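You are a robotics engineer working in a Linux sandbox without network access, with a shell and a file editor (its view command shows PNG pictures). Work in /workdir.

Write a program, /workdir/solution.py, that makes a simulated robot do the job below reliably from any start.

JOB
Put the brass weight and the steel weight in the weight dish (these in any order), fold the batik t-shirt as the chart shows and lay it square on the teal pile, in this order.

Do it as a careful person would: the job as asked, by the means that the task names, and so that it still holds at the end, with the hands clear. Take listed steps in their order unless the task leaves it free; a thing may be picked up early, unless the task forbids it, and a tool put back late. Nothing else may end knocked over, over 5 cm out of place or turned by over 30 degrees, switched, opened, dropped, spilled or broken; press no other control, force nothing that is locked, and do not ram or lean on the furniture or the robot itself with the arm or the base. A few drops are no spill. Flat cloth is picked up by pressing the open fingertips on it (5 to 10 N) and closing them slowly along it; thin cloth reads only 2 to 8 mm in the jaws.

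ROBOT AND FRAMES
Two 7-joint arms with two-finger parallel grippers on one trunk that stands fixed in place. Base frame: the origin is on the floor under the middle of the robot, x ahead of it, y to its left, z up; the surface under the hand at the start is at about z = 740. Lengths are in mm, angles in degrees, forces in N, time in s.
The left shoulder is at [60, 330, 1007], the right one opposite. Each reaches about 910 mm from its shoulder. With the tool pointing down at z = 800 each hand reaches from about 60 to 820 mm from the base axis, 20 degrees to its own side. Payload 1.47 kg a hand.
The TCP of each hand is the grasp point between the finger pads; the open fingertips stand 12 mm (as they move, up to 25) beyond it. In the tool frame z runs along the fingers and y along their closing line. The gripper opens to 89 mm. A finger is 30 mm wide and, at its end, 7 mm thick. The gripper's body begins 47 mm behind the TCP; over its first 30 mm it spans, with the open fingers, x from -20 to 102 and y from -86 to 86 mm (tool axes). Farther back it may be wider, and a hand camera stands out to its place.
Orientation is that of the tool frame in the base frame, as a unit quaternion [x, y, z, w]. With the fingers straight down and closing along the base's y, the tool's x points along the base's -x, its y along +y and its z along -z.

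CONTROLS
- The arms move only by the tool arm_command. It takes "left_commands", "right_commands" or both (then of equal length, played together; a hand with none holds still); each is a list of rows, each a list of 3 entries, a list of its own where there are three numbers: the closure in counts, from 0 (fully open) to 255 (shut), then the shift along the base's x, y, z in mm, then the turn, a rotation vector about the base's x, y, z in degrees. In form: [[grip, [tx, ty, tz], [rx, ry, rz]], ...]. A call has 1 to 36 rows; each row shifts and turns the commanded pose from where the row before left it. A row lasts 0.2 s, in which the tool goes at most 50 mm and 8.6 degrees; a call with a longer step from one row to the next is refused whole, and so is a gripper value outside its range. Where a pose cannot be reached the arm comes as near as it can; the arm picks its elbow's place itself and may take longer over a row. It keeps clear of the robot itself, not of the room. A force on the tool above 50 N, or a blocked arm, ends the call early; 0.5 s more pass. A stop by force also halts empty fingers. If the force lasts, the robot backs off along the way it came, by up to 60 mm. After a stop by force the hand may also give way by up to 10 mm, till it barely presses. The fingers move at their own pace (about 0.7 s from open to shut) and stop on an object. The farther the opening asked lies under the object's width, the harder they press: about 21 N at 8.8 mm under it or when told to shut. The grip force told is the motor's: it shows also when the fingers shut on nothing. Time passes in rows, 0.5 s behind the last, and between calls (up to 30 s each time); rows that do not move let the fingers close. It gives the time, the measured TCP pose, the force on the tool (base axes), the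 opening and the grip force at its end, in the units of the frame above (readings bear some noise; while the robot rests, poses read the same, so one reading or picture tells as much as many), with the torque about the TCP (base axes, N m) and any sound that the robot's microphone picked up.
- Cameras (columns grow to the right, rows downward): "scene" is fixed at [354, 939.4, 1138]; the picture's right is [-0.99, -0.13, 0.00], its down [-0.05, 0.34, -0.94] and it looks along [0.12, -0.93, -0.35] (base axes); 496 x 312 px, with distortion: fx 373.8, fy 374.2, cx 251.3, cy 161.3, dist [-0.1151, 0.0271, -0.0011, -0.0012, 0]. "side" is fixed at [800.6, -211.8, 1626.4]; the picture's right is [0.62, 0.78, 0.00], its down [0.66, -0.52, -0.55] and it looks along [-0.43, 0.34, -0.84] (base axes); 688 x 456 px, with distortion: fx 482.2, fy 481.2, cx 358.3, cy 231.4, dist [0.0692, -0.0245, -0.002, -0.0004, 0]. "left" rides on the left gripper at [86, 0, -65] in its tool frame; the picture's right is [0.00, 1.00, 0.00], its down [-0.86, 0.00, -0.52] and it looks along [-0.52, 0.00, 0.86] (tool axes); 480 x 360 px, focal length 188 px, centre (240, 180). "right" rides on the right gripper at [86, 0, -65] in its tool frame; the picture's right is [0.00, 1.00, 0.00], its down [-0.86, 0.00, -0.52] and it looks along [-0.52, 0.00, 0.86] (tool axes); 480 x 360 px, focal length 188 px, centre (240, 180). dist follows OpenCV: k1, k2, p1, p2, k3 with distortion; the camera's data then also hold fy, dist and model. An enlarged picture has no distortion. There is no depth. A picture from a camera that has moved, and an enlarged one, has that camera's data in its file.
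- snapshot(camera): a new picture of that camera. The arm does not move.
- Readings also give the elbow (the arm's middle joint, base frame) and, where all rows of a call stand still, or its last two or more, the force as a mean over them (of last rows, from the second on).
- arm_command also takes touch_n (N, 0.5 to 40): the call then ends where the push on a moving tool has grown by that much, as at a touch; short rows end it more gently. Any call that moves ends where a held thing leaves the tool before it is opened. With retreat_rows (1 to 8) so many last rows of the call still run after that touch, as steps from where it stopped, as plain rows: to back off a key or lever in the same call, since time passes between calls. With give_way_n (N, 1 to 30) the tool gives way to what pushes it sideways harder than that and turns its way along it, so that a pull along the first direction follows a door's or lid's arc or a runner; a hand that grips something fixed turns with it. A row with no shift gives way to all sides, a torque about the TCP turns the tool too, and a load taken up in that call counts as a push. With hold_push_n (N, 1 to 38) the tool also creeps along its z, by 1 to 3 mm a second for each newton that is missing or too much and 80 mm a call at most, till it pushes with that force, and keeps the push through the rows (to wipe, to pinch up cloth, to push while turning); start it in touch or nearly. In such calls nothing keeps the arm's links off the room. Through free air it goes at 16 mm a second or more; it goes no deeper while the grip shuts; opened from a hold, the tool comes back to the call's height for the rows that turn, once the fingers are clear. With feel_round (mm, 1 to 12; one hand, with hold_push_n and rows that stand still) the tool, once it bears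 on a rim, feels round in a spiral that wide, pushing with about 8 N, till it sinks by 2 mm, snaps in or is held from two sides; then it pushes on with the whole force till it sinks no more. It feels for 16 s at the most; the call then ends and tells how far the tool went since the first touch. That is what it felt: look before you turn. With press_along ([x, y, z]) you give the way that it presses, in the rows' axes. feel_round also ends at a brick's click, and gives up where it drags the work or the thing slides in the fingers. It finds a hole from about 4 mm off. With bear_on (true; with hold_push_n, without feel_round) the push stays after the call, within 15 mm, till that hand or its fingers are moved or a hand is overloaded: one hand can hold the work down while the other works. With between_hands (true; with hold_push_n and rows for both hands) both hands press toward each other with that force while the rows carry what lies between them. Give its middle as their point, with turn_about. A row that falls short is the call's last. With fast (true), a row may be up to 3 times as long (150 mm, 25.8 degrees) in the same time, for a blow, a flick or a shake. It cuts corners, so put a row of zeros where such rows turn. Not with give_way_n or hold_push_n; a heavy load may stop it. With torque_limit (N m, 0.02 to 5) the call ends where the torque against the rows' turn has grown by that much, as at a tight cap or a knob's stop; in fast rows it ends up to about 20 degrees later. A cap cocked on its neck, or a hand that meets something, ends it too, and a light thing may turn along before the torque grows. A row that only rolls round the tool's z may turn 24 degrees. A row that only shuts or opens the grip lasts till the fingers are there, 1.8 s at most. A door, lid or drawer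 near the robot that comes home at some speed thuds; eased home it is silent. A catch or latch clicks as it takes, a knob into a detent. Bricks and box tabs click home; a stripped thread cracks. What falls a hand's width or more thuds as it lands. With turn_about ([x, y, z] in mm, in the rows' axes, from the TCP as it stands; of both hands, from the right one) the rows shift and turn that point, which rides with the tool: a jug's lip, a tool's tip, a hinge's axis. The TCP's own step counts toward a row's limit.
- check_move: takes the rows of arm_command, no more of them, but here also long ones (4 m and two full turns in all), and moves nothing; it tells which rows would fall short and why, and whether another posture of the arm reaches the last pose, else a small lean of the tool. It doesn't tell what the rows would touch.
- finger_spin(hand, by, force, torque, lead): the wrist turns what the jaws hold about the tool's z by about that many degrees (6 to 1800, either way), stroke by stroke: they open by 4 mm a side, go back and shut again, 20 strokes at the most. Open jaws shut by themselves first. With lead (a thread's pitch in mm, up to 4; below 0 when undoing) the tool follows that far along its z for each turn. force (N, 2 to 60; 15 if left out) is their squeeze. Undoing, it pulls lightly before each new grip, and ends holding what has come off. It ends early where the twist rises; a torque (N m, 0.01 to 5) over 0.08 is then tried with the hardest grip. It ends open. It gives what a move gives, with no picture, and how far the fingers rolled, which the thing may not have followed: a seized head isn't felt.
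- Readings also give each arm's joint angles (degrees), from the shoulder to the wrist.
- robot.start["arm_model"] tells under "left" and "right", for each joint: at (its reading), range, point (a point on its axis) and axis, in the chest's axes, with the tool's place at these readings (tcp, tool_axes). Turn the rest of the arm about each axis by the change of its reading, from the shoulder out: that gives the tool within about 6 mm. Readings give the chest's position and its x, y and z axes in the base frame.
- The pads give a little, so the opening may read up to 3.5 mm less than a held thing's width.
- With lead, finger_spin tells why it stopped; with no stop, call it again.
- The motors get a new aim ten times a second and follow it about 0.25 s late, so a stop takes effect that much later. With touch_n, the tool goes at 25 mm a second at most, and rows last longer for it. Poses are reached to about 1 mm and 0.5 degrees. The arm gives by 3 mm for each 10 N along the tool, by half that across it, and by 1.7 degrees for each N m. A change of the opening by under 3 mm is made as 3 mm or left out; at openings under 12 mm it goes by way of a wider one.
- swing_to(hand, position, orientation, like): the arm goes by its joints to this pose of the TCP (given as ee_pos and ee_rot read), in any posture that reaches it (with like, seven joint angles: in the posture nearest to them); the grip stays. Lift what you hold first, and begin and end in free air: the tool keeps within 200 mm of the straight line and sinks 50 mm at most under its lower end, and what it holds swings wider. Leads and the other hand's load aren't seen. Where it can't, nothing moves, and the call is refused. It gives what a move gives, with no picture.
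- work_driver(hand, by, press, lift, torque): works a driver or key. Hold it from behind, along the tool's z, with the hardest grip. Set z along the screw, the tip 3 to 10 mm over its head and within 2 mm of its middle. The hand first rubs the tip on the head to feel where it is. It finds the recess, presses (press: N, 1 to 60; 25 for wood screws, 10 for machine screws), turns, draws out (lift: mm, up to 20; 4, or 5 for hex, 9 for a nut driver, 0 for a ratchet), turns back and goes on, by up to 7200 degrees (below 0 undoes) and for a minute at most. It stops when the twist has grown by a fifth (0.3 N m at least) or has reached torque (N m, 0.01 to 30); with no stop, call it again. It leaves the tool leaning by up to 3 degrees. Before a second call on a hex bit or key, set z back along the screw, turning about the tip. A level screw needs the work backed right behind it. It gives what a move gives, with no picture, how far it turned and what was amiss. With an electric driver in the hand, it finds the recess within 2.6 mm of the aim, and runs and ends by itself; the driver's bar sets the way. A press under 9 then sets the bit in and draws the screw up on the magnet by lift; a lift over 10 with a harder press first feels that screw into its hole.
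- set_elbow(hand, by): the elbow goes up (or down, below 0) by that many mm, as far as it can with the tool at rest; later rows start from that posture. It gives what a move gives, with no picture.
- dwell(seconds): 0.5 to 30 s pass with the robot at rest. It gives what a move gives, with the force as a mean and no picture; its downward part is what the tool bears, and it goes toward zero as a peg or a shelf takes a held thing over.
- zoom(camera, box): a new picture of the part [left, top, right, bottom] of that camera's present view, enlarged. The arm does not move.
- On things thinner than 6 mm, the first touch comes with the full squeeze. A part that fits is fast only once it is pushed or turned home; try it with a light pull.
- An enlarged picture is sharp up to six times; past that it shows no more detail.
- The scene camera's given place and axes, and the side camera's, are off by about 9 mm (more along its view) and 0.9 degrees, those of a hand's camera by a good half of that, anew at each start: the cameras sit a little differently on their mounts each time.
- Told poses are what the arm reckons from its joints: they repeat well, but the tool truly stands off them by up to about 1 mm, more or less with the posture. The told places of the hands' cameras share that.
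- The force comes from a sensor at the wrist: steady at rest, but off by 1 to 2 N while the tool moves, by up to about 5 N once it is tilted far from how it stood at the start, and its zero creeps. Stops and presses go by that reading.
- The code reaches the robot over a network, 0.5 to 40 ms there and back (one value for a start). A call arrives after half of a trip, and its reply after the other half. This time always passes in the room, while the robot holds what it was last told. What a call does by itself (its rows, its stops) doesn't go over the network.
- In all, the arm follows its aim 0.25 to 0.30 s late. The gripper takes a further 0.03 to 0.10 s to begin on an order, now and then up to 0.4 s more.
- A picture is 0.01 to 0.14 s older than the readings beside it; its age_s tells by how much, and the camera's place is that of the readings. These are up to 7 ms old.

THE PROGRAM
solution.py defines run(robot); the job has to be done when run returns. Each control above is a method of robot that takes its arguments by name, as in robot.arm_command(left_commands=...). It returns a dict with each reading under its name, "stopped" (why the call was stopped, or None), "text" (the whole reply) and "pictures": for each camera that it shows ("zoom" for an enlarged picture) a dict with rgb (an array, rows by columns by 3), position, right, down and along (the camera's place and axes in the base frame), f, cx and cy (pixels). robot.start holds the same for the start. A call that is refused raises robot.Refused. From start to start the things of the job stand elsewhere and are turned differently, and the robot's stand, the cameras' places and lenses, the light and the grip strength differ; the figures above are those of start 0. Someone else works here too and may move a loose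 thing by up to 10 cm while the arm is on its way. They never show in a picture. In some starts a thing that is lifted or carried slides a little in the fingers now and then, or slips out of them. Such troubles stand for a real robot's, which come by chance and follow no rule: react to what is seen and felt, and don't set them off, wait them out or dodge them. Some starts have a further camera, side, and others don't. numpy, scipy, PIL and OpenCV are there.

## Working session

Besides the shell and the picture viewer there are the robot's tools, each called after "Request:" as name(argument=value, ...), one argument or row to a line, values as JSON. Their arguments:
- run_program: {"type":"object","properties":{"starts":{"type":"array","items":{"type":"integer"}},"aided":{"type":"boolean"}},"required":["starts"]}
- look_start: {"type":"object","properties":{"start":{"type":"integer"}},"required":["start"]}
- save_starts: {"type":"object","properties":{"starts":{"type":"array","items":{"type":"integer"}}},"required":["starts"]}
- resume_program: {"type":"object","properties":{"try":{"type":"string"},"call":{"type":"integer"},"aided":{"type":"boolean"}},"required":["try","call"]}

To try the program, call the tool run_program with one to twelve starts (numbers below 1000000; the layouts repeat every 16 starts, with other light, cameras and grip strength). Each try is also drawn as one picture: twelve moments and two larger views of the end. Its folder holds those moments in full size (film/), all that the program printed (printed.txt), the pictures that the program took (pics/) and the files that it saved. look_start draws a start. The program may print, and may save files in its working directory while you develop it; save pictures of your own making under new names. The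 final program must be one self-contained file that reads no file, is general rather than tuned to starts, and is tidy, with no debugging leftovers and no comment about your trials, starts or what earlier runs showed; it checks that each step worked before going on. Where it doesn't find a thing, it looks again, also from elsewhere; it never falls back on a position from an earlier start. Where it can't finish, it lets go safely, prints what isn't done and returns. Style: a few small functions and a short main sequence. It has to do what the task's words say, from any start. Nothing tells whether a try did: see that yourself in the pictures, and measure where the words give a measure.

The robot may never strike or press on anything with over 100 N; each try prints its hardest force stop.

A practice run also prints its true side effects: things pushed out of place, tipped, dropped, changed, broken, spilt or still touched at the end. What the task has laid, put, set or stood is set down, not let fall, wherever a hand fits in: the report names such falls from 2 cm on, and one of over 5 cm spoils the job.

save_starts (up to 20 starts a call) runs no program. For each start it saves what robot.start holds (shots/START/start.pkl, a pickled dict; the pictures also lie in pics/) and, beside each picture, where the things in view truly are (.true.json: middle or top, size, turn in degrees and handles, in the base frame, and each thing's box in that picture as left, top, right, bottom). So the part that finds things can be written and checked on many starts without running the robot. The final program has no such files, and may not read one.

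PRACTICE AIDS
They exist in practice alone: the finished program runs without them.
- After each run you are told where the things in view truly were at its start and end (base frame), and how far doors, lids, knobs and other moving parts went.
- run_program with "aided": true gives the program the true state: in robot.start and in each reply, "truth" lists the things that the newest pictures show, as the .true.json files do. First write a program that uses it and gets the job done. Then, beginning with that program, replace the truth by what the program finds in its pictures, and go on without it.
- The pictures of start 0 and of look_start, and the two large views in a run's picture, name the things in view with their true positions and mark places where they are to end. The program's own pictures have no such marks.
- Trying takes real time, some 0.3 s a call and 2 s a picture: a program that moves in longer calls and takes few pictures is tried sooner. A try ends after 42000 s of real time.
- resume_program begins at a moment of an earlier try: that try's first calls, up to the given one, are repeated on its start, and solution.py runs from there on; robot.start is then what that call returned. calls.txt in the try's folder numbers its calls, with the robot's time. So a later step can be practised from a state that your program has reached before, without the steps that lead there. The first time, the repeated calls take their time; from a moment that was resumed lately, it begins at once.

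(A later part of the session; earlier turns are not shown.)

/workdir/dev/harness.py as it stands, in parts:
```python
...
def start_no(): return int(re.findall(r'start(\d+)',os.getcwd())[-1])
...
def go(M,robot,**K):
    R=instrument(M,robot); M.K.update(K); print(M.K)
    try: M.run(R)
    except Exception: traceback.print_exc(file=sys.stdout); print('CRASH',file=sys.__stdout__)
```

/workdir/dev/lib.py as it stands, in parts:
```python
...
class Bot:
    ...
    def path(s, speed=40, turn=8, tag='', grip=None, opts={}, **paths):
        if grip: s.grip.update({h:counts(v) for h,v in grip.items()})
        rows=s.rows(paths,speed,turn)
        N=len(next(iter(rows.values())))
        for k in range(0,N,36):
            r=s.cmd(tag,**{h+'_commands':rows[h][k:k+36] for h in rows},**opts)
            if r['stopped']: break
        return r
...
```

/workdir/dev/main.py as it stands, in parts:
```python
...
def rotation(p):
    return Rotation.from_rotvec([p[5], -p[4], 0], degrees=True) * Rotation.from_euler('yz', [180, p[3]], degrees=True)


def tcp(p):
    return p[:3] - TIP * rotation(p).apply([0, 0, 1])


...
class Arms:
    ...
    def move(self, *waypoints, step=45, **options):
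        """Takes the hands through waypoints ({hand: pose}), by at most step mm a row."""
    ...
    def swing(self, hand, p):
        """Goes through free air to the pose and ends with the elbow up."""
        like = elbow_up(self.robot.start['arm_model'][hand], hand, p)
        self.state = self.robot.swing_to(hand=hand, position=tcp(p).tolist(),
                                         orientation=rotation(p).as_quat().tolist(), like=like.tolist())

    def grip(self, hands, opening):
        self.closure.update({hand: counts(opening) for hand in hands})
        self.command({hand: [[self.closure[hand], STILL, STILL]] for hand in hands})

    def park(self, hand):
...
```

Request:
run_program(
  starts=[17,18,19,20,21,22,23,25,28,29,30,31],
  aided=true,
)

```text
start 17: the program ran to its end; ended at 132 s after 82 calls; force stops 0; side effects: none; picture: runs/010_start17/film.png
truly, at the start (base frame, mm): brass weight middle [386.0, -13.0, 760.0], turned -96.0 degrees; weight dish top [390.0, 200.0, 745.0], turned -90.0 degrees; steel weight middle [491.0, -357.0, 758.0], turned -71.0 degrees; batik t-shirt middle [556.0, -130.0, 742.0], its own corners (two of the hem, then the upper outer ends) [[324.0, 37.0, 742.0], [325.0, -296.0, 742.0], [671.0, -382.0, 743.0], [671.0, 123.0, 743.0]], the middle of its top edge [759.0, -130.0, 742.0], 100% lying open; weight dish middle [390.0, 200.0, 751.0], turned -90.0 degrees; folded batik t-shirt middle [514.0, -592.0, 771.0], turned -76.0 degrees; folded batik t-shirt middle [524.0, -579.0, 750.0], turned -79.0 degrees
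truly, at the end (base frame, mm): brass weight middle [392.0, 228.0, 763.0], turned -97.0 degrees; weight dish top [390.0, 200.0, 745.0], turned -90.0 degrees; steel weight middle [389.0, 172.0, 763.0], turned -71.0 degrees; batik t-shirt middle [556.0, -130.0, 742.0], its own corners (two of the hem, then the upper outer ends) [[324.0, 37.0, 742.0], [325.0, -296.0, 742.0], [671.0, -382.0, 743.0], [671.0, 123.0, 743.0]], the middle of its top edge [759.0, -130.0, 742.0], 100% lying open; folded batik t-shirt middle [514.0, -592.0, 771.0], turned -76.0 degrees; folded batik t-shirt middle [524.0, -579.0, 750.0], turned -79.0 degrees; weight dish middle [390.0, 200.0, 751.0], turned -90.0 degrees
CRASH

start 18: the program ran to its end; ended at 129 s after 82 calls; force stops 0; side effects: none; picture: runs/010_start18/film.png
truly, at the start (base frame, mm): brass weight middle [275.0, -15.0, 760.0], turned -94.0 degrees; weight dish top [290.0, 200.0, 745.0], turned -90.0 degrees; steel weight middle [392.0, -367.0, 758.0], turned -105.0 degrees; batik t-shirt middle [456.0, -130.0, 742.0], its own corners (two of the hem, then the upper outer ends) [[224.0, 37.0, 742.0], [225.0, -296.0, 742.0], [571.0, -382.0, 743.0], [571.0, 123.0, 743.0]], the middle of its top edge [659.0, -130.0, 742.0], 100% lying open; weight dish middle [290.0, 200.0, 751.0], turned -90.0 degrees; folding chart middle [807.0, -55.0, 873.0], turned -84.0 degrees; folded batik t-shirt middle [446.0, -546.0, 771.0], turned -108.0 degrees; folded batik t-shirt middle [455.0, -544.0, 750.0], turned -111.0 degrees
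truly, at the end (base frame, mm): brass weight middle [290.0, 228.0, 763.0], turned -96.0 degrees; weight dish top [290.0, 200.0, 745.0], turned -90.0 degrees; steel weight middle [291.0, 173.0, 763.0], turned -105.0 degrees; batik t-shirt middle [456.0, -130.0, 742.0], its own corners (two of the hem, then the upper outer ends) [[224.0, 37.0, 742.0], [225.0, -296.0, 742.0], [571.0, -382.0, 743.0], [571.0, 123.0, 743.0]], the middle of its top edge [659.0, -130.0, 742.0], 100% lying open; folded batik t-shirt middle [446.0, -546.0, 771.0], turned -108.0 degrees; folded batik t-shirt middle [455.0, -544.0, 750.0], turned -111.0 degrees; weight dish middle [290.0, 200.0, 751.0], turned -90.0 degrees
CRASH

start 19: the program ran to its end; ended at 139 s after 90 calls; force stops 0; side effects: none; picture: runs/010_start19/film.png
truly, at the start (base frame, mm): brass weight middle [279.0, 132.0, 760.0], turned -89.0 degrees; weight dish top [290.0, 350.0, 745.0], turned -90.0 degrees; steel weight middle [313.0, -196.0, 758.0], turned -89.0 degrees; batik t-shirt middle [456.0, 20.0, 742.0], its own corners (two of the hem, then the upper outer ends) [[224.0, 186.0, 742.0], [225.0, -146.0, 742.0], [571.0, -232.0, 743.0], [571.0, 272.0, 743.0]], the middle of its top edge [659.0, 20.0, 742.0], 100% lying open; weight dish middle [290.0, 350.0, 751.0], turned -90.0 degrees; folded batik t-shirt middle [471.0, -434.0, 771.0], turned -115.0 degrees; folded batik t-shirt middle [480.0, -430.0, 750.0], turned -118.0 degrees; folding chart middle [784.0, 93.0, 873.0], turned -92.0 degrees
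truly, at the end (base frame, mm): brass weight middle [289.0, 378.0, 763.0], turned -90.0 degrees; weight dish top [290.0, 350.0, 745.0], turned -90.0 degrees; steel weight middle [292.0, 322.0, 763.0], turned -89.0 degrees; batik t-shirt middle [456.0, 20.0, 742.0], its own corners (two of the hem, then the upper outer ends) [[224.0, 186.0, 742.0], [225.0, -146.0, 742.0], [571.0, -232.0, 743.0], [571.0, 272.0, 743.0]], the middle of its top edge [659.0, 20.0, 742.0], 100% lying open; folded batik t-shirt middle [471.0, -434.0, 771.0], turned -115.0 degrees; folded batik t-shirt middle [480.0, -430.0, 750.0], turned -118.0 degrees; weight dish middle [290.0, 350.0, 751.0], turned -90.0 degrees
CRASH

start 20: the program ran to its end; ended at 129 s after 82 calls; force stops 0; side effects: none; picture: runs/010_start20/film.png
truly, at the start (base frame, mm): brass weight middle [280.0, -10.0, 760.0], turned -90.0 degrees; weight dish top [290.0, 200.0, 745.0], turned -90.0 degrees; steel weight middle [385.0, -377.0, 758.0], turned -92.0 degrees; batik t-shirt middle [456.0, -130.0, 742.0], its own corners (two of the hem, then the upper outer ends) [[224.0, 37.0, 742.0], [225.0, -296.0, 744.0], [571.0, -382.0, 743.0], [571.0, 123.0, 743.0]], the middle of its top edge [659.0, -130.0, 742.0], 100% lying open; weight dish middle [290.0, 200.0, 751.0], turned -90.0 degrees
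truly, at the end (base frame, mm): brass weight middle [288.0, 228.0, 763.0], turned -91.0 degrees; weight dish top [290.0, 200.0, 745.0], turned -90.0 degrees; steel weight middle [289.0, 173.0, 763.0], turned -92.0 degrees; batik t-shirt middle [456.0, -130.0, 742.0], its own corners (two of the hem, then the upper outer ends) [[224.0, 37.0, 742.0], [225.0, -296.0, 743.0], [571.0, -382.0, 743.0], [571.0, 123.0, 743.0]], the middle of its top edge [659.0, -130.0, 742.0], 100% lying open; folded batik t-shirt middle [358.0, -590.0, 771.0], turned -113.0 degrees; folded batik t-shirt middle [367.0, -586.0, 750.0], turned -116.0 degrees; weight dish middle [290.0, 200.0, 751.0], turned -90.0 degrees
CRASH

start 21: the program ran to its end; ended at 129 s after 82 calls; force stops 0; side effects: none; picture: runs/010_start21/film.png
truly, at the start (base frame, mm): brass weight middle [399.0, 202.0, 758.0], turned -124.0 degrees; weight dish top [290.0, 300.0, 745.0], turned -90.0 degrees; steel weight middle [333.0, -250.0, 758.0], turned -97.0 degrees; batik t-shirt middle [456.0, -30.0, 742.0], its own corners (two of the hem, then the upper outer ends) [[225.0, 137.0, 742.0], [225.0, -196.0, 742.0], [571.0, -282.0, 743.0], [571.0, 223.0, 743.0]], the middle of its top edge [659.0, -30.0, 742.0], 100% lying open; weight dish middle [290.0, 300.0, 751.0], turned -90.0 degrees; folded batik t-shirt middle [414.0, -432.0, 771.0], turned -68.0 degrees; folded batik t-shirt middle [422.0, -424.0, 750.0], turned -70.0 degrees; folding chart middle [825.0, -131.0, 873.0], turned -102.0 degrees
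truly, at the end (base frame, mm): brass weight middle [289.0, 328.0, 763.0], turned -124.0 degrees; weight dish top [290.0, 300.0, 745.0], turned -90.0 degrees; steel weight middle [291.0, 272.0, 763.0], turned -97.0 degrees; batik t-shirt middle [456.0, -30.0, 742.0], its own corners (two of the hem, then the upper outer ends) [[225.0, 137.0, 742.0], [225.0, -196.0, 742.0], [571.0, -282.0, 743.0], [571.0, 223.0, 743.0]], the middle of its top edge [659.0, -30.0, 742.0], 100% lying open; folded batik t-shirt middle [414.0, -432.0, 771.0], turned -68.0 degrees; folded batik t-shirt middle [422.0, -424.0, 750.0], turned -70.0 degrees; weight dish middle [290.0, 300.0, 751.0], turned -90.0 degrees
CRASH

start 22: the program ran to its end; ended at 135 s after 82 calls; force stops 0; side effects: none; picture: runs/010_start22/film.png
truly, at the start (base frame, mm): brass weight middle [469.0, 188.0, 758.0], turned -91.0 degrees; weight dish top [440.0, 300.0, 745.0], turned -90.0 degrees; steel weight middle [449.0, -236.0, 758.0], turned -62.0 degrees; batik t-shirt middle [606.0, -30.0, 742.0], its own corners (two of the hem, then the upper outer ends) [[375.0, 137.0, 742.0], [375.0, -196.0, 742.0], [721.0, -282.0, 743.0], [721.0, 223.0, 743.0]], the middle of its top edge [809.0, -30.0, 742.0], 100% lying open; weight dish middle [440.0, 300.0, 751.0], turned -90.0 degrees; folded batik t-shirt middle [537.0, -445.0, 771.0], turned -73.0 degrees; folded batik t-shirt middle [546.0, -434.0, 750.0], turned -75.0 degrees
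truly, at the end (base frame, mm): brass weight middle [441.0, 330.0, 763.0], turned -91.0 degrees; weight dish top [440.0, 300.0, 745.0], turned -90.0 degrees; steel weight middle [441.0, 273.0, 763.0], turned -62.0 degrees; batik t-shirt middle [606.0, -30.0, 742.0], its own corners (two of the hem, then the upper outer ends) [[375.0, 137.0, 742.0], [375.0, -196.0, 742.0], [721.0, -282.0, 743.0], [721.0, 223.0, 743.0]], the middle of its top edge [809.0, -30.0, 742.0], 100% lying open; folded batik t-shirt middle [537.0, -445.0, 771.0], turned -73.0 degrees; folded batik t-shirt middle [546.0, -434.0, 750.0], turned -75.0 degrees; weight dish middle [440.0, 300.0, 751.0], turned -90.0 degrees
CRASH

start 23: the program ran to its end; ended at 130 s after 82 calls; force stops 0; side effects: none; picture: runs/010_start23/film.png
truly, at the start (base frame, mm): brass weight middle [331.0, 90.0, 760.0], turned -105.0 degrees; weight dish top [340.0, 300.0, 745.0], turned -90.0 degrees; steel weight middle [354.0, -227.0, 758.0], turned -81.0 degrees; batik t-shirt middle [506.0, -30.0, 742.0], its own corners (two of the hem, then the upper outer ends) [[274.0, 137.0, 742.0], [275.0, -196.0, 742.0], [621.0, -282.0, 743.0], [621.0, 223.0, 743.0]], the middle of its top edge [709.0, -30.0, 742.0], 100% lying open; weight dish middle [340.0, 300.0, 751.0], turned -90.0 degrees; folded batik t-shirt middle [468.0, -449.0, 771.0], turned -65.0 degrees; folded batik t-shirt middle [475.0, -444.0, 750.0], turned -67.0 degrees
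truly, at the end (base frame, mm): brass weight middle [338.0, 328.0, 763.0], turned -105.0 degrees; weight dish top [340.0, 300.0, 745.0], turned -90.0 degrees; steel weight middle [338.0, 271.0, 763.0], turned -82.0 degrees; batik t-shirt middle [506.0, -30.0, 742.0], its own corners (two of the hem, then the upper outer ends) [[274.0, 137.0, 742.0], [275.0, -196.0, 742.0], [621.0, -282.0, 743.0], [621.0, 223.0, 743.0]], the middle of its top edge [709.0, -30.0, 742.0], 100% lying open; folded batik t-shirt middle [468.0, -449.0, 771.0], turned -65.0 degrees; folded batik t-shirt middle [475.0, -444.0, 750.0], turned -67.0 degrees; weight dish middle [340.0, 300.0, 751.0], turned -90.0 degrees
CRASH

start 25: the program ran to its end; ended at 131 s after 82 calls; force stops 0; side effects: none; picture: runs/010_start25/film.png
truly, at the start (base frame, mm): brass weight middle [441.0, 124.0, 758.0], turned -69.0 degrees; weight dish top [340.0, 250.0, 745.0], turned -90.0 degrees; steel weight middle [372.0, -291.0, 758.0], turned -81.0 degrees; batik t-shirt middle [506.0, -80.0, 742.0], its own corners (two of the hem, then the upper outer ends) [[275.0, 87.0, 742.0], [275.0, -246.0, 742.0], [621.0, -332.0, 743.0], [621.0, 173.0, 743.0]], the middle of its top edge [709.0, -80.0, 742.0], 100% lying open; weight dish middle [340.0, 250.0, 751.0], turned -90.0 degrees
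truly, at the end (base frame, mm): brass weight middle [340.0, 278.0, 763.0], turned -68.0 degrees; weight dish top [340.0, 250.0, 745.0], turned -90.0 degrees; steel weight middle [339.0, 223.0, 763.0], turned -81.0 degrees; batik t-shirt middle [506.0, -80.0, 742.0], its own corners (two of the hem, then the upper outer ends) [[275.0, 87.0, 742.0], [275.0, -246.0, 742.0], [621.0, -332.0, 743.0], [621.0, 173.0, 743.0]], the middle of its top edge [709.0, -80.0, 742.0], 100% lying open; folded batik t-shirt middle [479.0, -557.0, 771.0], turned -82.0 degrees; folded batik t-shirt middle [491.0, -547.0, 750.0], turned -85.0 degrees; weight dish middle [340.0, 250.0, 751.0], turned -90.0 degrees
CRASH

start 28: the program ran to its end; ended at 134 s after 82 calls; force stops 0; side effects: none; picture: runs/010_start28/film.png
truly, at the start (base frame, mm): brass weight middle [387.0, 69.0, 758.0], turned -106.0 degrees; weight dish top [390.0, 200.0, 745.0], turned -90.0 degrees; steel weight middle [384.0, -251.0, 760.0], turned -85.0 degrees; batik t-shirt middle [556.0, -130.0, 742.0], its own corners (two of the hem, then the upper outer ends) [[325.0, 36.0, 742.0], [325.0, -296.0, 743.0], [671.0, -382.0, 743.0], [671.0, 122.0, 743.0]], the middle of its top edge [759.0, -130.0, 742.0], 100% lying open; weight dish middle [390.0, 200.0, 751.0], turned -90.0 degrees; folded batik t-shirt middle [482.0, -566.0, 771.0], turned -61.0 degrees; folded batik t-shirt middle [488.0, -561.0, 750.0], turned -64.0 degrees; folding chart middle [900.0, -202.0, 873.0], turned -90.0 degrees
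truly, at the end (base frame, mm): brass weight middle [390.0, 228.0, 763.0], turned -106.0 degrees; weight dish top [390.0, 200.0, 745.0], turned -90.0 degrees; steel weight middle [390.0, 173.0, 763.0], turned -85.0 degrees; batik t-shirt middle [556.0, -130.0, 742.0], its own corners (two of the hem, then the upper outer ends) [[325.0, 36.0, 742.0], [325.0, -296.0, 743.0], [671.0, -382.0, 743.0], [671.0, 122.0, 743.0]], the middle of its top edge [759.0, -130.0, 742.0], 100% lying open; folded batik t-shirt middle [482.0, -566.0, 771.0], turned -61.0 degrees; folded batik t-shirt middle [488.0, -561.0, 750.0], turned -64.0 degrees; weight dish middle [390.0, 200.0, 751.0], turned -90.0 degrees
CRASH

start 29: the program ran to its end; ended at 135 s after 82 calls; force stops 0; side effects: none; picture: runs/010_start29/film.png
truly, at the start (base frame, mm): brass weight middle [446.0, 135.0, 758.0], turned -84.0 degrees; weight dish top [390.0, 250.0, 745.0], turned -90.0 degrees; steel weight middle [381.0, -200.0, 760.0], turned -81.0 degrees; batik t-shirt middle [556.0, -80.0, 742.0], its own corners (two of the hem, then the upper outer ends) [[325.0, 87.0, 742.0], [325.0, -246.0, 743.0], [671.0, -332.0, 743.0], [671.0, 173.0, 743.0]], the middle of its top edge [759.0, -80.0, 742.0], 100% lying open; weight dish middle [390.0, 250.0, 751.0], turned -90.0 degrees
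truly, at the end (base frame, mm): brass weight middle [390.0, 278.0, 763.0], turned -83.0 degrees; weight dish top [390.0, 250.0, 745.0], turned -90.0 degrees; steel weight middle [391.0, 222.0, 763.0], turned -81.0 degrees; batik t-shirt middle [556.0, -80.0, 742.0], its own corners (two of the hem, then the upper outer ends) [[325.0, 87.0, 742.0], [325.0, -246.0, 743.0], [671.0, -332.0, 743.0], [671.0, 173.0, 743.0]], the middle of its top edge [759.0, -80.0, 742.0], 100% lying open; folded batik t-shirt middle [561.0, -534.0, 771.0], turned -61.0 degrees; folded batik t-shirt middle [567.0, -530.0, 750.0], turned -64.0 degrees; weight dish middle [390.0, 250.0, 751.0], turned -90.0 degrees
CRASH

start 30: the program ran to its end; ended at 132 s after 82 calls; force stops 0; side effects: none; picture: runs/010_start30/film.png
truly, at the start (base frame, mm): brass weight middle [381.0, 196.0, 758.0], turned -73.0 degrees; weight dish top [290.0, 300.0, 745.0], turned -90.0 degrees; steel weight middle [280.0, -150.0, 760.0], turned -90.0 degrees; batik t-shirt middle [456.0, -30.0, 742.0], its own corners (two of the hem, then the upper outer ends) [[225.0, 137.0, 742.0], [225.0, -196.0, 743.0], [571.0, -282.0, 743.0], [571.0, 223.0, 743.0]], the middle of its top edge [659.0, -30.0, 742.0], 100% lying open; weight dish middle [290.0, 300.0, 751.0], turned -90.0 degrees
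truly, at the end (base frame, mm): brass weight middle [291.0, 330.0, 763.0], turned -73.0 degrees; weight dish top [290.0, 300.0, 745.0], turned -90.0 degrees; steel weight middle [291.0, 272.0, 763.0], turned -90.0 degrees; batik t-shirt middle [456.0, -30.0, 742.0], its own corners (two of the hem, then the upper outer ends) [[225.0, 137.0, 742.0], [225.0, -196.0, 743.0], [571.0, -282.0, 743.0], [571.0, 223.0, 743.0]], the middle of its top edge [659.0, -30.0, 742.0], 100% lying open; folded batik t-shirt middle [441.0, -425.0, 771.0], turned -109.0 degrees; folded batik t-shirt middle [451.0, -423.0, 750.0], turned -112.0 degrees; weight dish middle [290.0, 300.0, 751.0], turned -90.0 degrees
CRASH

start 31: the program ran to its end; ended at 145 s after 92 calls; force stops 0; side effects: none; picture: runs/010_start31/film.png
truly, at the start (base frame, mm): brass weight middle [483.0, 265.0, 758.0], turned -111.0 degrees; weight dish top [390.0, 350.0, 745.0], turned -90.0 degrees; steel weight middle [428.0, -196.0, 758.0], turned -64.0 degrees; batik t-shirt middle [556.0, 20.0, 742.0], its own corners (two of the hem, then the upper outer ends) [[325.0, 187.0, 742.0], [325.0, -146.0, 742.0], [671.0, -232.0, 743.0], [671.0, 273.0, 743.0]], the middle of its top edge [759.0, 20.0, 742.0], 100% lying open; weight dish middle [390.0, 350.0, 751.0], turned -90.0 degrees; folded batik t-shirt middle [550.0, -401.0, 771.0], turned -68.0 degrees; folded batik t-shirt middle [558.0, -393.0, 750.0], turned -70.0 degrees
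truly, at the end (base frame, mm): brass weight middle [390.0, 379.0, 763.0], turned -111.0 degrees; weight dish top [390.0, 350.0, 745.0], turned -90.0 degrees; steel weight middle [392.0, 322.0, 763.0], turned -64.0 degrees; batik t-shirt middle [556.0, 20.0, 742.0], its own corners (two of the hem, then the upper outer ends) [[325.0, 187.0, 742.0], [325.0, -146.0, 742.0], [671.0, -232.0, 743.0], [671.0, 273.0, 743.0]], the middle of its top edge [759.0, 20.0, 742.0], 100% lying open; folded batik t-shirt middle [550.0, -401.0, 771.0], turned -68.0 degrees; weight dish middle [390.0, 350.0, 751.0], turned -90.0 degrees; folded batik t-shirt middle [558.0, -393.0, 750.0], turned -70.0 degrees
CRASH
```

```bash
cd /workdir; for k in 17 18 19 20 21 22 23 25 28 29 30 31; do echo "== $k"; grep -E "^(shirt|pile|retry)|SHORT" runs/010_start$k/log.txt | cut -c1-330; done; grep -E "^(calib|dish|loose|weight)" runs/010_start{19,31}/log.txt | cut -c1-250; tail -4 runs/010_start31/log.txt
```

```text
== 17
shirt -0.25 [ 322.2 -131.1] 427.7809778237888
pile 14.0 [ 509.7 -592.7] [212.3 176.5] 219.96043694762778
== 18
shirt 0.0 [ 225.6 -130.5] 427.7777777777778
pile -18.0 [ 443.8 -544.4] [212.4 176.4] 220.19206158707874
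== 19
shirt 0.0 [221.4  18. ] 431.1111111111111
pile -24.75 [ 468.6 -432. ] [213.6 177.1] 221.56180459346416
== 20
shirt 0.0 [ 225.6 -130.5] 427.7777777777778
pile -22.75 [ 355.  -588.9] [211.8 175.7] 219.81034321467632
== 21
shirt 0.0 [224.6 -29. ] 427.7777777777778
pile 22.5 [ 411.3 -432. ] [213.9 177.7] 221.59043925456098
== 22
shirt 0.0 [374.6 -31.5] 428.8888888888889
pile 17.75 [ 534.7 -445.5] [213.5 177.2] 221.15704542280707
== 23
shirt 0.25 [276.2 -31.6] 423.33269719011025
pile 26.0 [ 463.8 -449.9] [210.  173.7] 217.63247799783105
== 25
shirt 0.0 [276.6 -80. ] 427.7777777777778
pile 7.75 [ 477.  -556.5] [211.4 175.3] 219.32137504943506
== 28
shirt 0.0 [ 324.7 -129. ] 426.6666666666667
pile 29.25 [ 480.  -565.5] [211.5 175.4] 219.27914769535516
== 29
shirt 0.0 [324.7 -79.5] 426.6666666666667
pile 29.5 [ 558.9 -534.5] [212.3 176.2] 219.9687995091562
== 30
shirt 0.0 [224.6 -29. ] 428.8888888888889
pile -19.0 [ 440.3 -423.1] [211.7 176. ] 219.50252970116662
== 31
shirt 0.0 [321.6  20.5] 428.11111111111035
pile 22.75 [ 546.3 -400.4] [212.2 176.6] 219.95740380014976
runs/010_start19/log.txt:calib left 7 [ -1.4   0.1  -1.5  -0.4   0.1   0.4 499.8  21. ] [-0.1  0.1 -0.4 -0.2  0.2  0.   0.6 -0.4 -0.6  0.6  0.   0.1  0.2 -0.1]
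runs/010_start19/log.txt:calib right 7 [  0.9  -0.5   3.7  -0.    0.2   0.  499.1  20. ] [ 0.6  1.1 -0.1 -1.1  0.1  0.  -0.4  0.2  0.2  0.  -0.8  0.6  0.4 -0.9]
runs/010_start19/log.txt:dish [289.5 350. ] 90.0 [137.8  85.6] []
runs/010_start19/log.txt:loose [array([277., 132.]), array([ 312., -195.])]
runs/010_start19/log.txt:weight [278. 132.]
runs/010_start19/log.txt:dish [290. 350.] 90.0 [137.8  84.4] [array([286., 379.])]
runs/010_start19/log.txt:loose [array([ 313., -197.])]
runs/010_start19/log.txt:weight [ 313. -195.]
runs/010_start19/log.txt:dish [290. 350.] 90.0 [137.8  84.4] [array([290., 323.]), array([288., 378.])]
runs/010_start31/log.txt:calib left 7 [  2.2   0.2  -7.7  -0.1  -0.1   0.2 599.2  20.3] [ 0.1 -0.2 -0.2  0.5 -0.  -0.1  0.1 -0.3 -0.   0.2  0.   0.  -0.  -0.2]
runs/010_start31/log.txt:calib right 7 [ -3.1   2.2   4.9   0.2  -0.6   0.2 598.7  21. ] [-0.2 -0.7  0.   0.2  0.4 -0.2  0.1 -0.   0.   0.3 -0.2  0.4 -0.2 -0. ]
runs/010_start31/log.txt:dish [390.5 350.5] 90.0 [138.9  85.6] []
runs/010_start31/log.txt:loose [array([483., 264.]), array([ 427., -195.])]
runs/010_start31/log.txt:weight [483. 265.]
runs/010_start31/log.txt:dish [390.5 350. ] 90.0 [137.8  85.6] [array([388., 379.])]
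runs/010_start31/log.txt:loose []
runs/010_start31/log.txt:dish [390.5 350. ] 90.0 [137.8  85.6] [array([389., 379.])]
runs/010_start31/log.txt:loose [array([ 426., -196.])]
runs/010_start31/log.txt:weight [ 427. -196.]
runs/010_start31/log.txt:dish [390.5 350.8] 90.0 [138.2  85.6] [array([389., 379.]), array([390., 323.])]
    place = turn_face_down(arms, cloth(flower - [40, 0], 0, TABLE + 2, 1110))
  File "solution.py", line 11, in stop
    raise main.Failed('enough')
main.Failed: enough
```

```bash
cd /workdir && python3 - <<'E'
s=open('dev/main.py').read()
s=s.replace('''        self.state = self.robot.swing_to(hand=hand, position=tcp(p).tolist(),
                                         orientation=rotation(p).as_quat().tolist(), like=like.tolist())
''','''        try:
            self.state = self.robot.swing_to(hand=hand, position=tcp(p).tolist(),
                                             orientation=rotation(p).as_quat().tolist(), like=like.tolist())
        except self.robot.Refused as why:
            print('refused', why)
            self.move({hand: p})
''')
open('dev/main.py','w').write(s)
E
cat > solution.py <<'E'
import sys; sys.path.insert(0,'/workdir/dev')
import harness, main
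V={48:{},38:dict(hop=44,fop=60,foff=4),36:dict(near='left',hlean=20,fop=60),34:dict(hop=32,hoff=-9,fop=30),
   37:dict(hz=16,foff=0,fdrag=0),39:dict(hz=28,fz=32),40:dict(hop=44,hz=16,fop=70,fforce=10),
   41:dict(near='left',hlean=20,hop=38,foff=4,fforce=10),42:dict(hop=38,hoff=0,fop=50,foff=-20,farc=25),
   45:dict(hop=32,hoff=-9,hz=16,fop=36,foff=4,fdrag=30),47:dict(hop=38,fop=50,foff=-4,fz=16),33:dict(hop=44,hoff=-9,fop=80,foff=6)}
def run(robot):
    harness.go(main,robot,**V[harness.start_no()])
E
cp solution.py dev/exp011.py; cp dev/main.py dev/main011.py
```

```text
(no output)
```

Request:
run_program(
  starts=[48,38,36,34,37,39,40,41,42,45,47,33],
)

```text
start 48: the program ran to its end; ended at 249 s after 149 calls; force stops 0; side effects: none; picture: runs/011_start48/film.png
truly, at the start (base frame, mm): brass weight middle [390.0, 250.0, 758.0], turned -77.0 degrees; weight dish top [290.0, 350.0, 745.0], turned -90.0 degrees; steel weight middle [391.0, -211.0, 758.0], turned -109.0 degrees; batik t-shirt middle [456.0, 20.0, 742.0], its own corners (two of the hem, then the upper outer ends) [[224.0, 187.0, 742.0], [225.0, -146.0, 744.0], [571.0, -232.0, 743.0], [571.0, 273.0, 743.0]], the middle of its top edge [659.0, 20.0, 742.0], 100% lying open; weight dish middle [290.0, 350.0, 751.0], turned -90.0 degrees; folded batik t-shirt middle [345.0, -390.0, 771.0], turned -100.0 degrees; folded batik t-shirt middle [355.0, -393.0, 750.0], turned -103.0 degrees; folding chart middle [793.0, 91.0, 873.0], turned -94.0 degrees
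truly, at the end (base frame, mm): brass weight middle [291.0, 377.0, 763.0], turned -77.0 degrees; weight dish top [290.0, 350.0, 745.0], turned -90.0 degrees; steel weight middle [290.0, 322.0, 763.0], turned -113.0 degrees; batik t-shirt middle [355.0, -393.0, 797.0], its own corners (two of the hem, then the upper outer ends) [[371.0, -334.0, 783.0], [398.0, -431.0, 787.0], [400.0, -349.0, 788.0], [461.0, -395.0, 776.0]], the middle of its top edge [460.0, -435.0, 758.0], 29% lying open; weight dish middle [290.0, 350.0, 751.0], turned -90.0 degrees; folded batik t-shirt middle [345.0, -390.0, 771.0], turned -100.0 degrees; folded batik t-shirt middle [355.0, -393.0, 750.0], turned -103.0 degrees

start 38: the program ran to its end; ended at 257 s after 149 calls; force stops 0; side effects: none; picture: runs/011_start38/film.png
truly, at the start (base frame, mm): brass weight middle [469.0, 188.0, 758.0], turned -91.0 degrees; weight dish top [440.0, 300.0, 745.0], turned -90.0 degrees; steel weight middle [449.0, -236.0, 758.0], turned -62.0 degrees; batik t-shirt middle [606.0, -30.0, 742.0], its own corners (two of the hem, then the upper outer ends) [[375.0, 137.0, 742.0], [375.0, -196.0, 742.0], [721.0, -282.0, 743.0], [721.0, 223.0, 743.0]], the middle of its top edge [809.0, -30.0, 742.0], 100% lying open; weight dish middle [440.0, 300.0, 751.0], turned -90.0 degrees
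truly, at the end (base frame, mm): brass weight middle [440.0, 327.0, 763.0], turned -91.0 degrees; weight dish top [440.0, 300.0, 745.0], turned -90.0 degrees; steel weight middle [441.0, 273.0, 763.0], turned -63.0 degrees; batik t-shirt middle [501.0, -456.0, 797.0], its own corners (two of the hem, then the upper outer ends) [[567.0, -384.0, 790.0], [598.0, -507.0, 793.0], [503.0, -400.0, 809.0], [562.0, -483.0, 801.0]], the middle of its top edge [602.0, -424.0, 783.0], 26% lying open; folded batik t-shirt middle [537.0, -445.0, 771.0], turned -73.0 degrees; folded batik t-shirt middle [546.0, -434.0, 750.0], turned -75.0 degrees; weight dish middle [440.0, 300.0, 751.0], turned -90.0 degrees

start 36: the program ran to its end; ended at 245 s after 149 calls; force stops 0; side effects: none; picture: runs/011_start36/film.png
truly, at the start (base frame, mm): brass weight middle [280.0, -10.0, 760.0], turned -90.0 degrees; weight dish top [290.0, 200.0, 745.0], turned -90.0 degrees; steel weight middle [385.0, -377.0, 758.0], turned -92.0 degrees; batik t-shirt middle [456.0, -130.0, 742.0], its own corners (two of the hem, then the upper outer ends) [[224.0, 37.0, 742.0], [225.0, -296.0, 744.0], [571.0, -382.0, 743.0], [571.0, 123.0, 743.0]], the middle of its top edge [659.0, -130.0, 742.0], 100% lying open; weight dish middle [290.0, 200.0, 751.0], turned -90.0 degrees
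truly, at the end (base frame, mm): brass weight middle [290.0, 228.0, 763.0], turned -89.0 degrees; weight dish top [290.0, 200.0, 745.0], turned -90.0 degrees; steel weight middle [288.0, 172.0, 763.0], turned -92.0 degrees; batik t-shirt middle [357.0, -584.0, 798.0], its own corners (two of the hem, then the upper outer ends) [[424.0, -568.0, 783.0], [380.0, -633.0, 792.0], [359.0, -536.0, 807.0], [492.0, -601.0, 762.0]], the middle of its top edge [445.0, -693.0, 787.0], 30% lying open; folded batik t-shirt middle [358.0, -590.0, 771.0], turned -113.0 degrees; folded batik t-shirt middle [367.0, -586.0, 750.0], turned -116.0 degrees; weight dish middle [290.0, 200.0, 751.0], turned -90.0 degrees

start 34: the program ran to its end; ended at 251 s after 149 calls; force stops 0; side effects: none; picture: runs/011_start34/film.png
truly, at the start (base frame, mm): brass weight middle [275.0, -15.0, 760.0], turned -94.0 degrees; weight dish top [290.0, 200.0, 745.0], turned -90.0 degrees; steel weight middle [392.0, -367.0, 758.0], turned -105.0 degrees; batik t-shirt middle [456.0, -130.0, 742.0], its own corners (two of the hem, then the upper outer ends) [[224.0, 36.0, 742.0], [225.0, -296.0, 742.0], [571.0, -382.0, 743.0], [571.0, 122.0, 743.0]], the middle of its top edge [659.0, -130.0, 742.0], 100% lying open; weight dish middle [290.0, 200.0, 751.0], turned -90.0 degrees; folded batik t-shirt middle [446.0, -546.0, 771.0], turned -108.0 degrees; folded batik t-shirt middle [455.0, -544.0, 750.0], turned -111.0 degrees; folding chart middle [807.0, -55.0, 873.0], turned -84.0 degrees
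truly, at the end (base frame, mm): brass weight middle [290.0, 228.0, 763.0], turned -95.0 degrees; weight dish top [290.0, 200.0, 745.0], turned -90.0 degrees; steel weight middle [288.0, 171.0, 763.0], turned -105.0 degrees; batik t-shirt middle [494.0, -561.0, 802.0], its own corners (two of the hem, then the upper outer ends) [[499.0, -555.0, 783.0], [467.0, -598.0, 785.0], [559.0, -603.0, 751.0], [564.0, -549.0, 789.0]], the middle of its top edge [591.0, -567.0, 747.0], 26% lying open; folded batik t-shirt middle [446.0, -546.0, 771.0], turned -108.0 degrees; folded batik t-shirt middle [455.0, -544.0, 750.0], turned -111.0 degrees; weight dish middle [290.0, 200.0, 751.0], turned -90.0 degrees

start 37: the program ran to its end; ended at 252 s after 149 calls; force stops 0; side effects: none; picture: runs/011_start37/film.png
truly, at the start (base frame, mm): brass weight middle [399.0, 202.0, 758.0], turned -124.0 degrees; weight dish top [290.0, 300.0, 745.0], turned -90.0 degrees; steel weight middle [333.0, -250.0, 758.0], turned -97.0 degrees; batik t-shirt middle [456.0, -30.0, 742.0], its own corners (two of the hem, then the upper outer ends) [[225.0, 137.0, 742.0], [225.0, -196.0, 742.0], [571.0, -282.0, 743.0], [571.0, 223.0, 743.0]], the middle of its top edge [659.0, -30.0, 742.0], 100% lying open; weight dish middle [290.0, 300.0, 751.0], turned -90.0 degrees
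truly, at the end (base frame, mm): brass weight middle [291.0, 329.0, 763.0], turned -124.0 degrees; weight dish top [290.0, 300.0, 745.0], turned -90.0 degrees; steel weight middle [295.0, 271.0, 763.0], turned -98.0 degrees; batik t-shirt middle [412.0, -436.0, 801.0], its own corners (two of the hem, then the upper outer ends) [[430.0, -399.0, 783.0], [428.0, -472.0, 783.0], [463.0, -373.0, 784.0], [506.0, -451.0, 788.0]], the middle of its top edge [517.0, -394.0, 783.0], 23% lying open; folded batik t-shirt middle [414.0, -432.0, 771.0], turned -68.0 degrees; folded batik t-shirt middle [422.0, -424.0, 750.0], turned -70.0 degrees; weight dish middle [290.0, 300.0, 751.0], turned -90.0 degrees

start 39: the program ran to its end; ended at 253 s after 151 calls; force stops 0; side effects: none; picture: runs/011_start39/film.png
truly, at the start (base frame, mm): brass weight middle [331.0, 90.0, 760.0], turned -105.0 degrees; weight dish top [340.0, 300.0, 745.0], turned -90.0 degrees; steel weight middle [354.0, -227.0, 758.0], turned -81.0 degrees; batik t-shirt middle [506.0, -30.0, 742.0], its own corners (two of the hem, then the upper outer ends) [[274.0, 137.0, 742.0], [275.0, -196.0, 742.0], [621.0, -282.0, 743.0], [621.0, 223.0, 743.0]], the middle of its top edge [709.0, -30.0, 742.0], 100% lying open; weight dish middle [340.0, 300.0, 751.0], turned -90.0 degrees; folded batik t-shirt middle [468.0, -449.0, 771.0], turned -65.0 degrees; folded batik t-shirt middle [475.0, -444.0, 750.0], turned -67.0 degrees
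truly, at the end (base frame, mm): brass weight middle [341.0, 328.0, 763.0], turned -105.0 degrees; weight dish top [340.0, 300.0, 745.0], turned -90.0 degrees; steel weight middle [340.0, 273.0, 763.0], turned -82.0 degrees; batik t-shirt middle [525.0, -421.0, 792.0], its own corners (two of the hem, then the upper outer ends) [[503.0, -408.0, 783.0], [542.0, -447.0, 783.0], [600.0, -482.0, 741.0], [575.0, -350.0, 741.0]], the middle of its top edge [605.0, -360.0, 742.0], 32% lying open; weight dish middle [340.0, 300.0, 751.0], turned -90.0 degrees; folded batik t-shirt middle [468.0, -449.0, 771.0], turned -65.0 degrees; folded batik t-shirt middle [475.0, -444.0, 750.0], turned -67.0 degrees

start 40: the program ran to its end; ended at 194 s after 117 calls; force stops 0; side effects: none; picture: runs/011_start40/film.png
truly, at the start (base frame, mm): brass weight middle [391.0, 174.0, 758.0], turned -78.0 degrees; weight dish top [340.0, 300.0, 745.0], turned -90.0 degrees; steel weight middle [328.0, -143.0, 760.0], turned -83.0 degrees; batik t-shirt middle [506.0, -30.0, 742.0], its own corners (two of the hem, then the upper outer ends) [[275.0, 137.0, 742.0], [275.0, -196.0, 743.0], [621.0, -282.0, 743.0], [621.0, 223.0, 743.0]], the middle of its top edge [709.0, -30.0, 742.0], 100% lying open; weight dish middle [340.0, 300.0, 751.0], turned -90.0 degrees; folded batik t-shirt middle [432.0, -450.0, 771.0], turned -80.0 degrees; folded batik t-shirt middle [443.0, -438.0, 750.0], turned -83.0 degrees
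truly, at the end (base frame, mm): brass weight middle [341.0, 328.0, 763.0], turned -79.0 degrees; weight dish top [340.0, 300.0, 745.0], turned -90.0 degrees; steel weight middle [343.0, 273.0, 763.0], turned -82.0 degrees; batik t-shirt middle [405.0, -44.0, 746.0], its own corners (two of the hem, then the upper outer ends) [[382.0, 186.0, 755.0], [429.0, 181.0, 756.0], [347.0, -158.0, 755.0], [462.0, -155.0, 751.0]], the middle of its top edge [403.0, -242.0, 742.0], 52% lying open; weight dish middle [340.0, 300.0, 751.0], turned -90.0 degrees
CRASH

start 41: the program ran to its end; ended at 247 s after 148 calls; force stops 0; side effects: none; picture: runs/011_start41/film.png
truly, at the start (base frame, mm): brass weight middle [441.0, 124.0, 758.0], turned -69.0 degrees; weight dish top [340.0, 250.0, 745.0], turned -90.0 degrees; steel weight middle [372.0, -291.0, 758.0], turned -81.0 degrees; batik t-shirt middle [506.0, -80.0, 742.0], its own corners (two of the hem, then the upper outer ends) [[275.0, 87.0, 742.0], [275.0, -246.0, 742.0], [621.0, -332.0, 743.0], [621.0, 173.0, 743.0]], the middle of its top edge [709.0, -80.0, 742.0], 100% lying open; weight dish middle [340.0, 250.0, 751.0], turned -90.0 degrees
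truly, at the end (base frame, mm): brass weight middle [340.0, 279.0, 763.0], turned -69.0 degrees; weight dish top [340.0, 250.0, 745.0], turned -90.0 degrees; steel weight middle [339.0, 222.0, 763.0], turned -81.0 degrees; batik t-shirt middle [484.0, -554.0, 800.0], its own corners (two of the hem, then the upper outer ends) [[543.0, -513.0, 792.0], [537.0, -586.0, 792.0], [526.0, -497.0, 804.0], [553.0, -597.0, 801.0]], the middle of its top edge [595.0, -558.0, 788.0], 25% lying open; folded batik t-shirt middle [479.0, -557.0, 771.0], turned -82.0 degrees; folded batik t-shirt middle [491.0, -547.0, 750.0], turned -85.0 degrees; weight dish middle [340.0, 250.0, 751.0], turned -90.0 degrees

start 42: the program ran to its end; ended at 249 s after 149 calls; force stops 0; side effects: none; picture: runs/011_start42/film.png
truly, at the start (base frame, mm): brass weight middle [488.0, 170.0, 758.0], turned -114.0 degrees; weight dish top [390.0, 300.0, 745.0], turned -90.0 degrees; steel weight middle [380.0, -150.0, 760.0], turned -90.0 degrees; batik t-shirt middle [556.0, -30.0, 742.0], its own corners (two of the hem, then the upper outer ends) [[325.0, 136.0, 742.0], [325.0, -196.0, 743.0], [671.0, -282.0, 743.0], [671.0, 222.0, 743.0]], the middle of its top edge [759.0, -30.0, 742.0], 100% lying open; weight dish middle [390.0, 300.0, 751.0], turned -90.0 degrees; folded batik t-shirt middle [473.0, -402.0, 771.0], turned -78.0 degrees; folded batik t-shirt middle [483.0, -389.0, 750.0], turned -80.0 degrees
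truly, at the end (base frame, mm): brass weight middle [392.0, 329.0, 763.0], turned -114.0 degrees; weight dish top [390.0, 300.0, 745.0], turned -90.0 degrees; steel weight middle [392.0, 272.0, 763.0], turned -90.0 degrees; batik t-shirt middle [476.0, -404.0, 801.0], its own corners (two of the hem, then the upper outer ends) [[478.0, -332.0, 783.0], [493.0, -417.0, 783.0], [438.0, -363.0, 819.0], [591.0, -323.0, 741.0]], the middle of its top edge [598.0, -430.0, 774.0], 28% lying open; folded batik t-shirt middle [473.0, -402.0, 771.0], turned -78.0 degrees; weight dish middle [390.0, 300.0, 751.0], turned -90.0 degrees; folded batik t-shirt middle [483.0, -389.0, 750.0], turned -80.0 degrees

start 45: the program ran to its end; ended at 249 s after 149 calls; force stops 0; side effects: none; picture: runs/011_start45/film.png
truly, at the start (base frame, mm): brass weight middle [446.0, 135.0, 758.0], turned -84.0 degrees; weight dish top [390.0, 250.0, 745.0], turned -90.0 degrees; steel weight middle [381.0, -200.0, 760.0], turned -81.0 degrees; batik t-shirt middle [556.0, -80.0, 742.0], its own corners (two of the hem, then the upper outer ends) [[325.0, 87.0, 742.0], [325.0, -246.0, 743.0], [671.0, -332.0, 743.0], [671.0, 173.0, 743.0]], the middle of its top edge [759.0, -80.0, 742.0], 100% lying open; weight dish middle [390.0, 250.0, 751.0], turned -90.0 degrees
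truly, at the end (base frame, mm): brass weight middle [390.0, 279.0, 763.0], turned -83.0 degrees; weight dish top [390.0, 250.0, 745.0], turned -90.0 degrees; steel weight middle [392.0, 223.0, 763.0], turned -81.0 degrees; batik t-shirt middle [561.0, -537.0, 800.0], its own corners (two of the hem, then the upper outer ends) [[604.0, -433.0, 783.0], [658.0, -549.0, 785.0], [569.0, -479.0, 806.0], [622.0, -561.0, 814.0]], the middle of its top edge [638.0, -504.0, 783.0], 25% lying open; folded batik t-shirt middle [561.0, -534.0, 771.0], turned -61.0 degrees; folded batik t-shirt middle [567.0, -530.0, 750.0], turned -64.0 degrees; weight dish middle [390.0, 250.0, 751.0], turned -90.0 degrees

start 47: the program ran to its end; ended at 260 s after 149 calls; force stops 0; side effects: none; picture: runs/011_start47/film.png
truly, at the start (base frame, mm): brass weight middle [483.0, 265.0, 758.0], turned -111.0 degrees; weight dish top [390.0, 350.0, 745.0], turned -90.0 degrees; steel weight middle [428.0, -196.0, 758.0], turned -64.0 degrees; batik t-shirt middle [556.0, 20.0, 742.0], its own corners (two of the hem, then the upper outer ends) [[325.0, 186.0, 742.0], [325.0, -146.0, 742.0], [671.0, -232.0, 743.0], [671.0, 272.0, 743.0]], the middle of its top edge [759.0, 20.0, 742.0], 100% lying open; weight dish middle [390.0, 350.0, 751.0], turned -90.0 degrees
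truly, at the end (base frame, mm): brass weight middle [389.0, 377.0, 763.0], turned -112.0 degrees; weight dish top [390.0, 350.0, 745.0], turned -90.0 degrees; steel weight middle [392.0, 322.0, 763.0], turned -65.0 degrees; batik t-shirt middle [514.0, -407.0, 800.0], its own corners (two of the hem, then the upper outer ends) [[575.0, -330.0, 783.0], [590.0, -411.0, 783.0], [519.0, -356.0, 808.0], [568.0, -424.0, 824.0]], the middle of its top edge [617.0, -353.0, 806.0], 23% lying open; weight dish middle [390.0, 350.0, 751.0], turned -90.0 degrees; folded batik t-shirt middle [550.0, -401.0, 771.0], turned -68.0 degrees; folded batik t-shirt middle [558.0, -394.0, 750.0], turned -70.0 degrees

start 33: the program ran to its end; ended at 250 s after 149 calls; force stops 0; side effects: none; picture: runs/011_start33/film.png
truly, at the start (base frame, mm): brass weight middle [386.0, -13.0, 760.0], turned -96.0 degrees; weight dish top [390.0, 200.0, 745.0], turned -90.0 degrees; steel weight middle [491.0, -357.0, 758.0], turned -71.0 degrees; batik t-shirt middle [556.0, -130.0, 742.0], its own corners (two of the hem, then the upper outer ends) [[324.0, 37.0, 742.0], [325.0, -296.0, 742.0], [671.0, -382.0, 743.0], [671.0, 123.0, 743.0]], the middle of its top edge [759.0, -130.0, 742.0], 100% lying open; weight dish middle [390.0, 200.0, 751.0], turned -90.0 degrees
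truly, at the end (base frame, mm): brass weight middle [392.0, 229.0, 763.0], turned -97.0 degrees; weight dish top [390.0, 200.0, 745.0], turned -90.0 degrees; steel weight middle [391.0, 171.0, 763.0], turned -72.0 degrees; batik t-shirt middle [467.0, -596.0, 798.0], its own corners (two of the hem, then the upper outer ends) [[548.0, -531.0, 789.0], [585.0, -663.0, 797.0], [467.0, -539.0, 806.0], [512.0, -632.0, 799.0]], the middle of its top edge [572.0, -568.0, 797.0], 27% lying open; folded batik t-shirt middle [514.0, -592.0, 771.0], turned -76.0 degrees; folded batik t-shirt middle [524.0, -579.0, 750.0], turned -79.0 degrees; weight dish middle [390.0, 200.0, 751.0], turned -90.0 degrees
```

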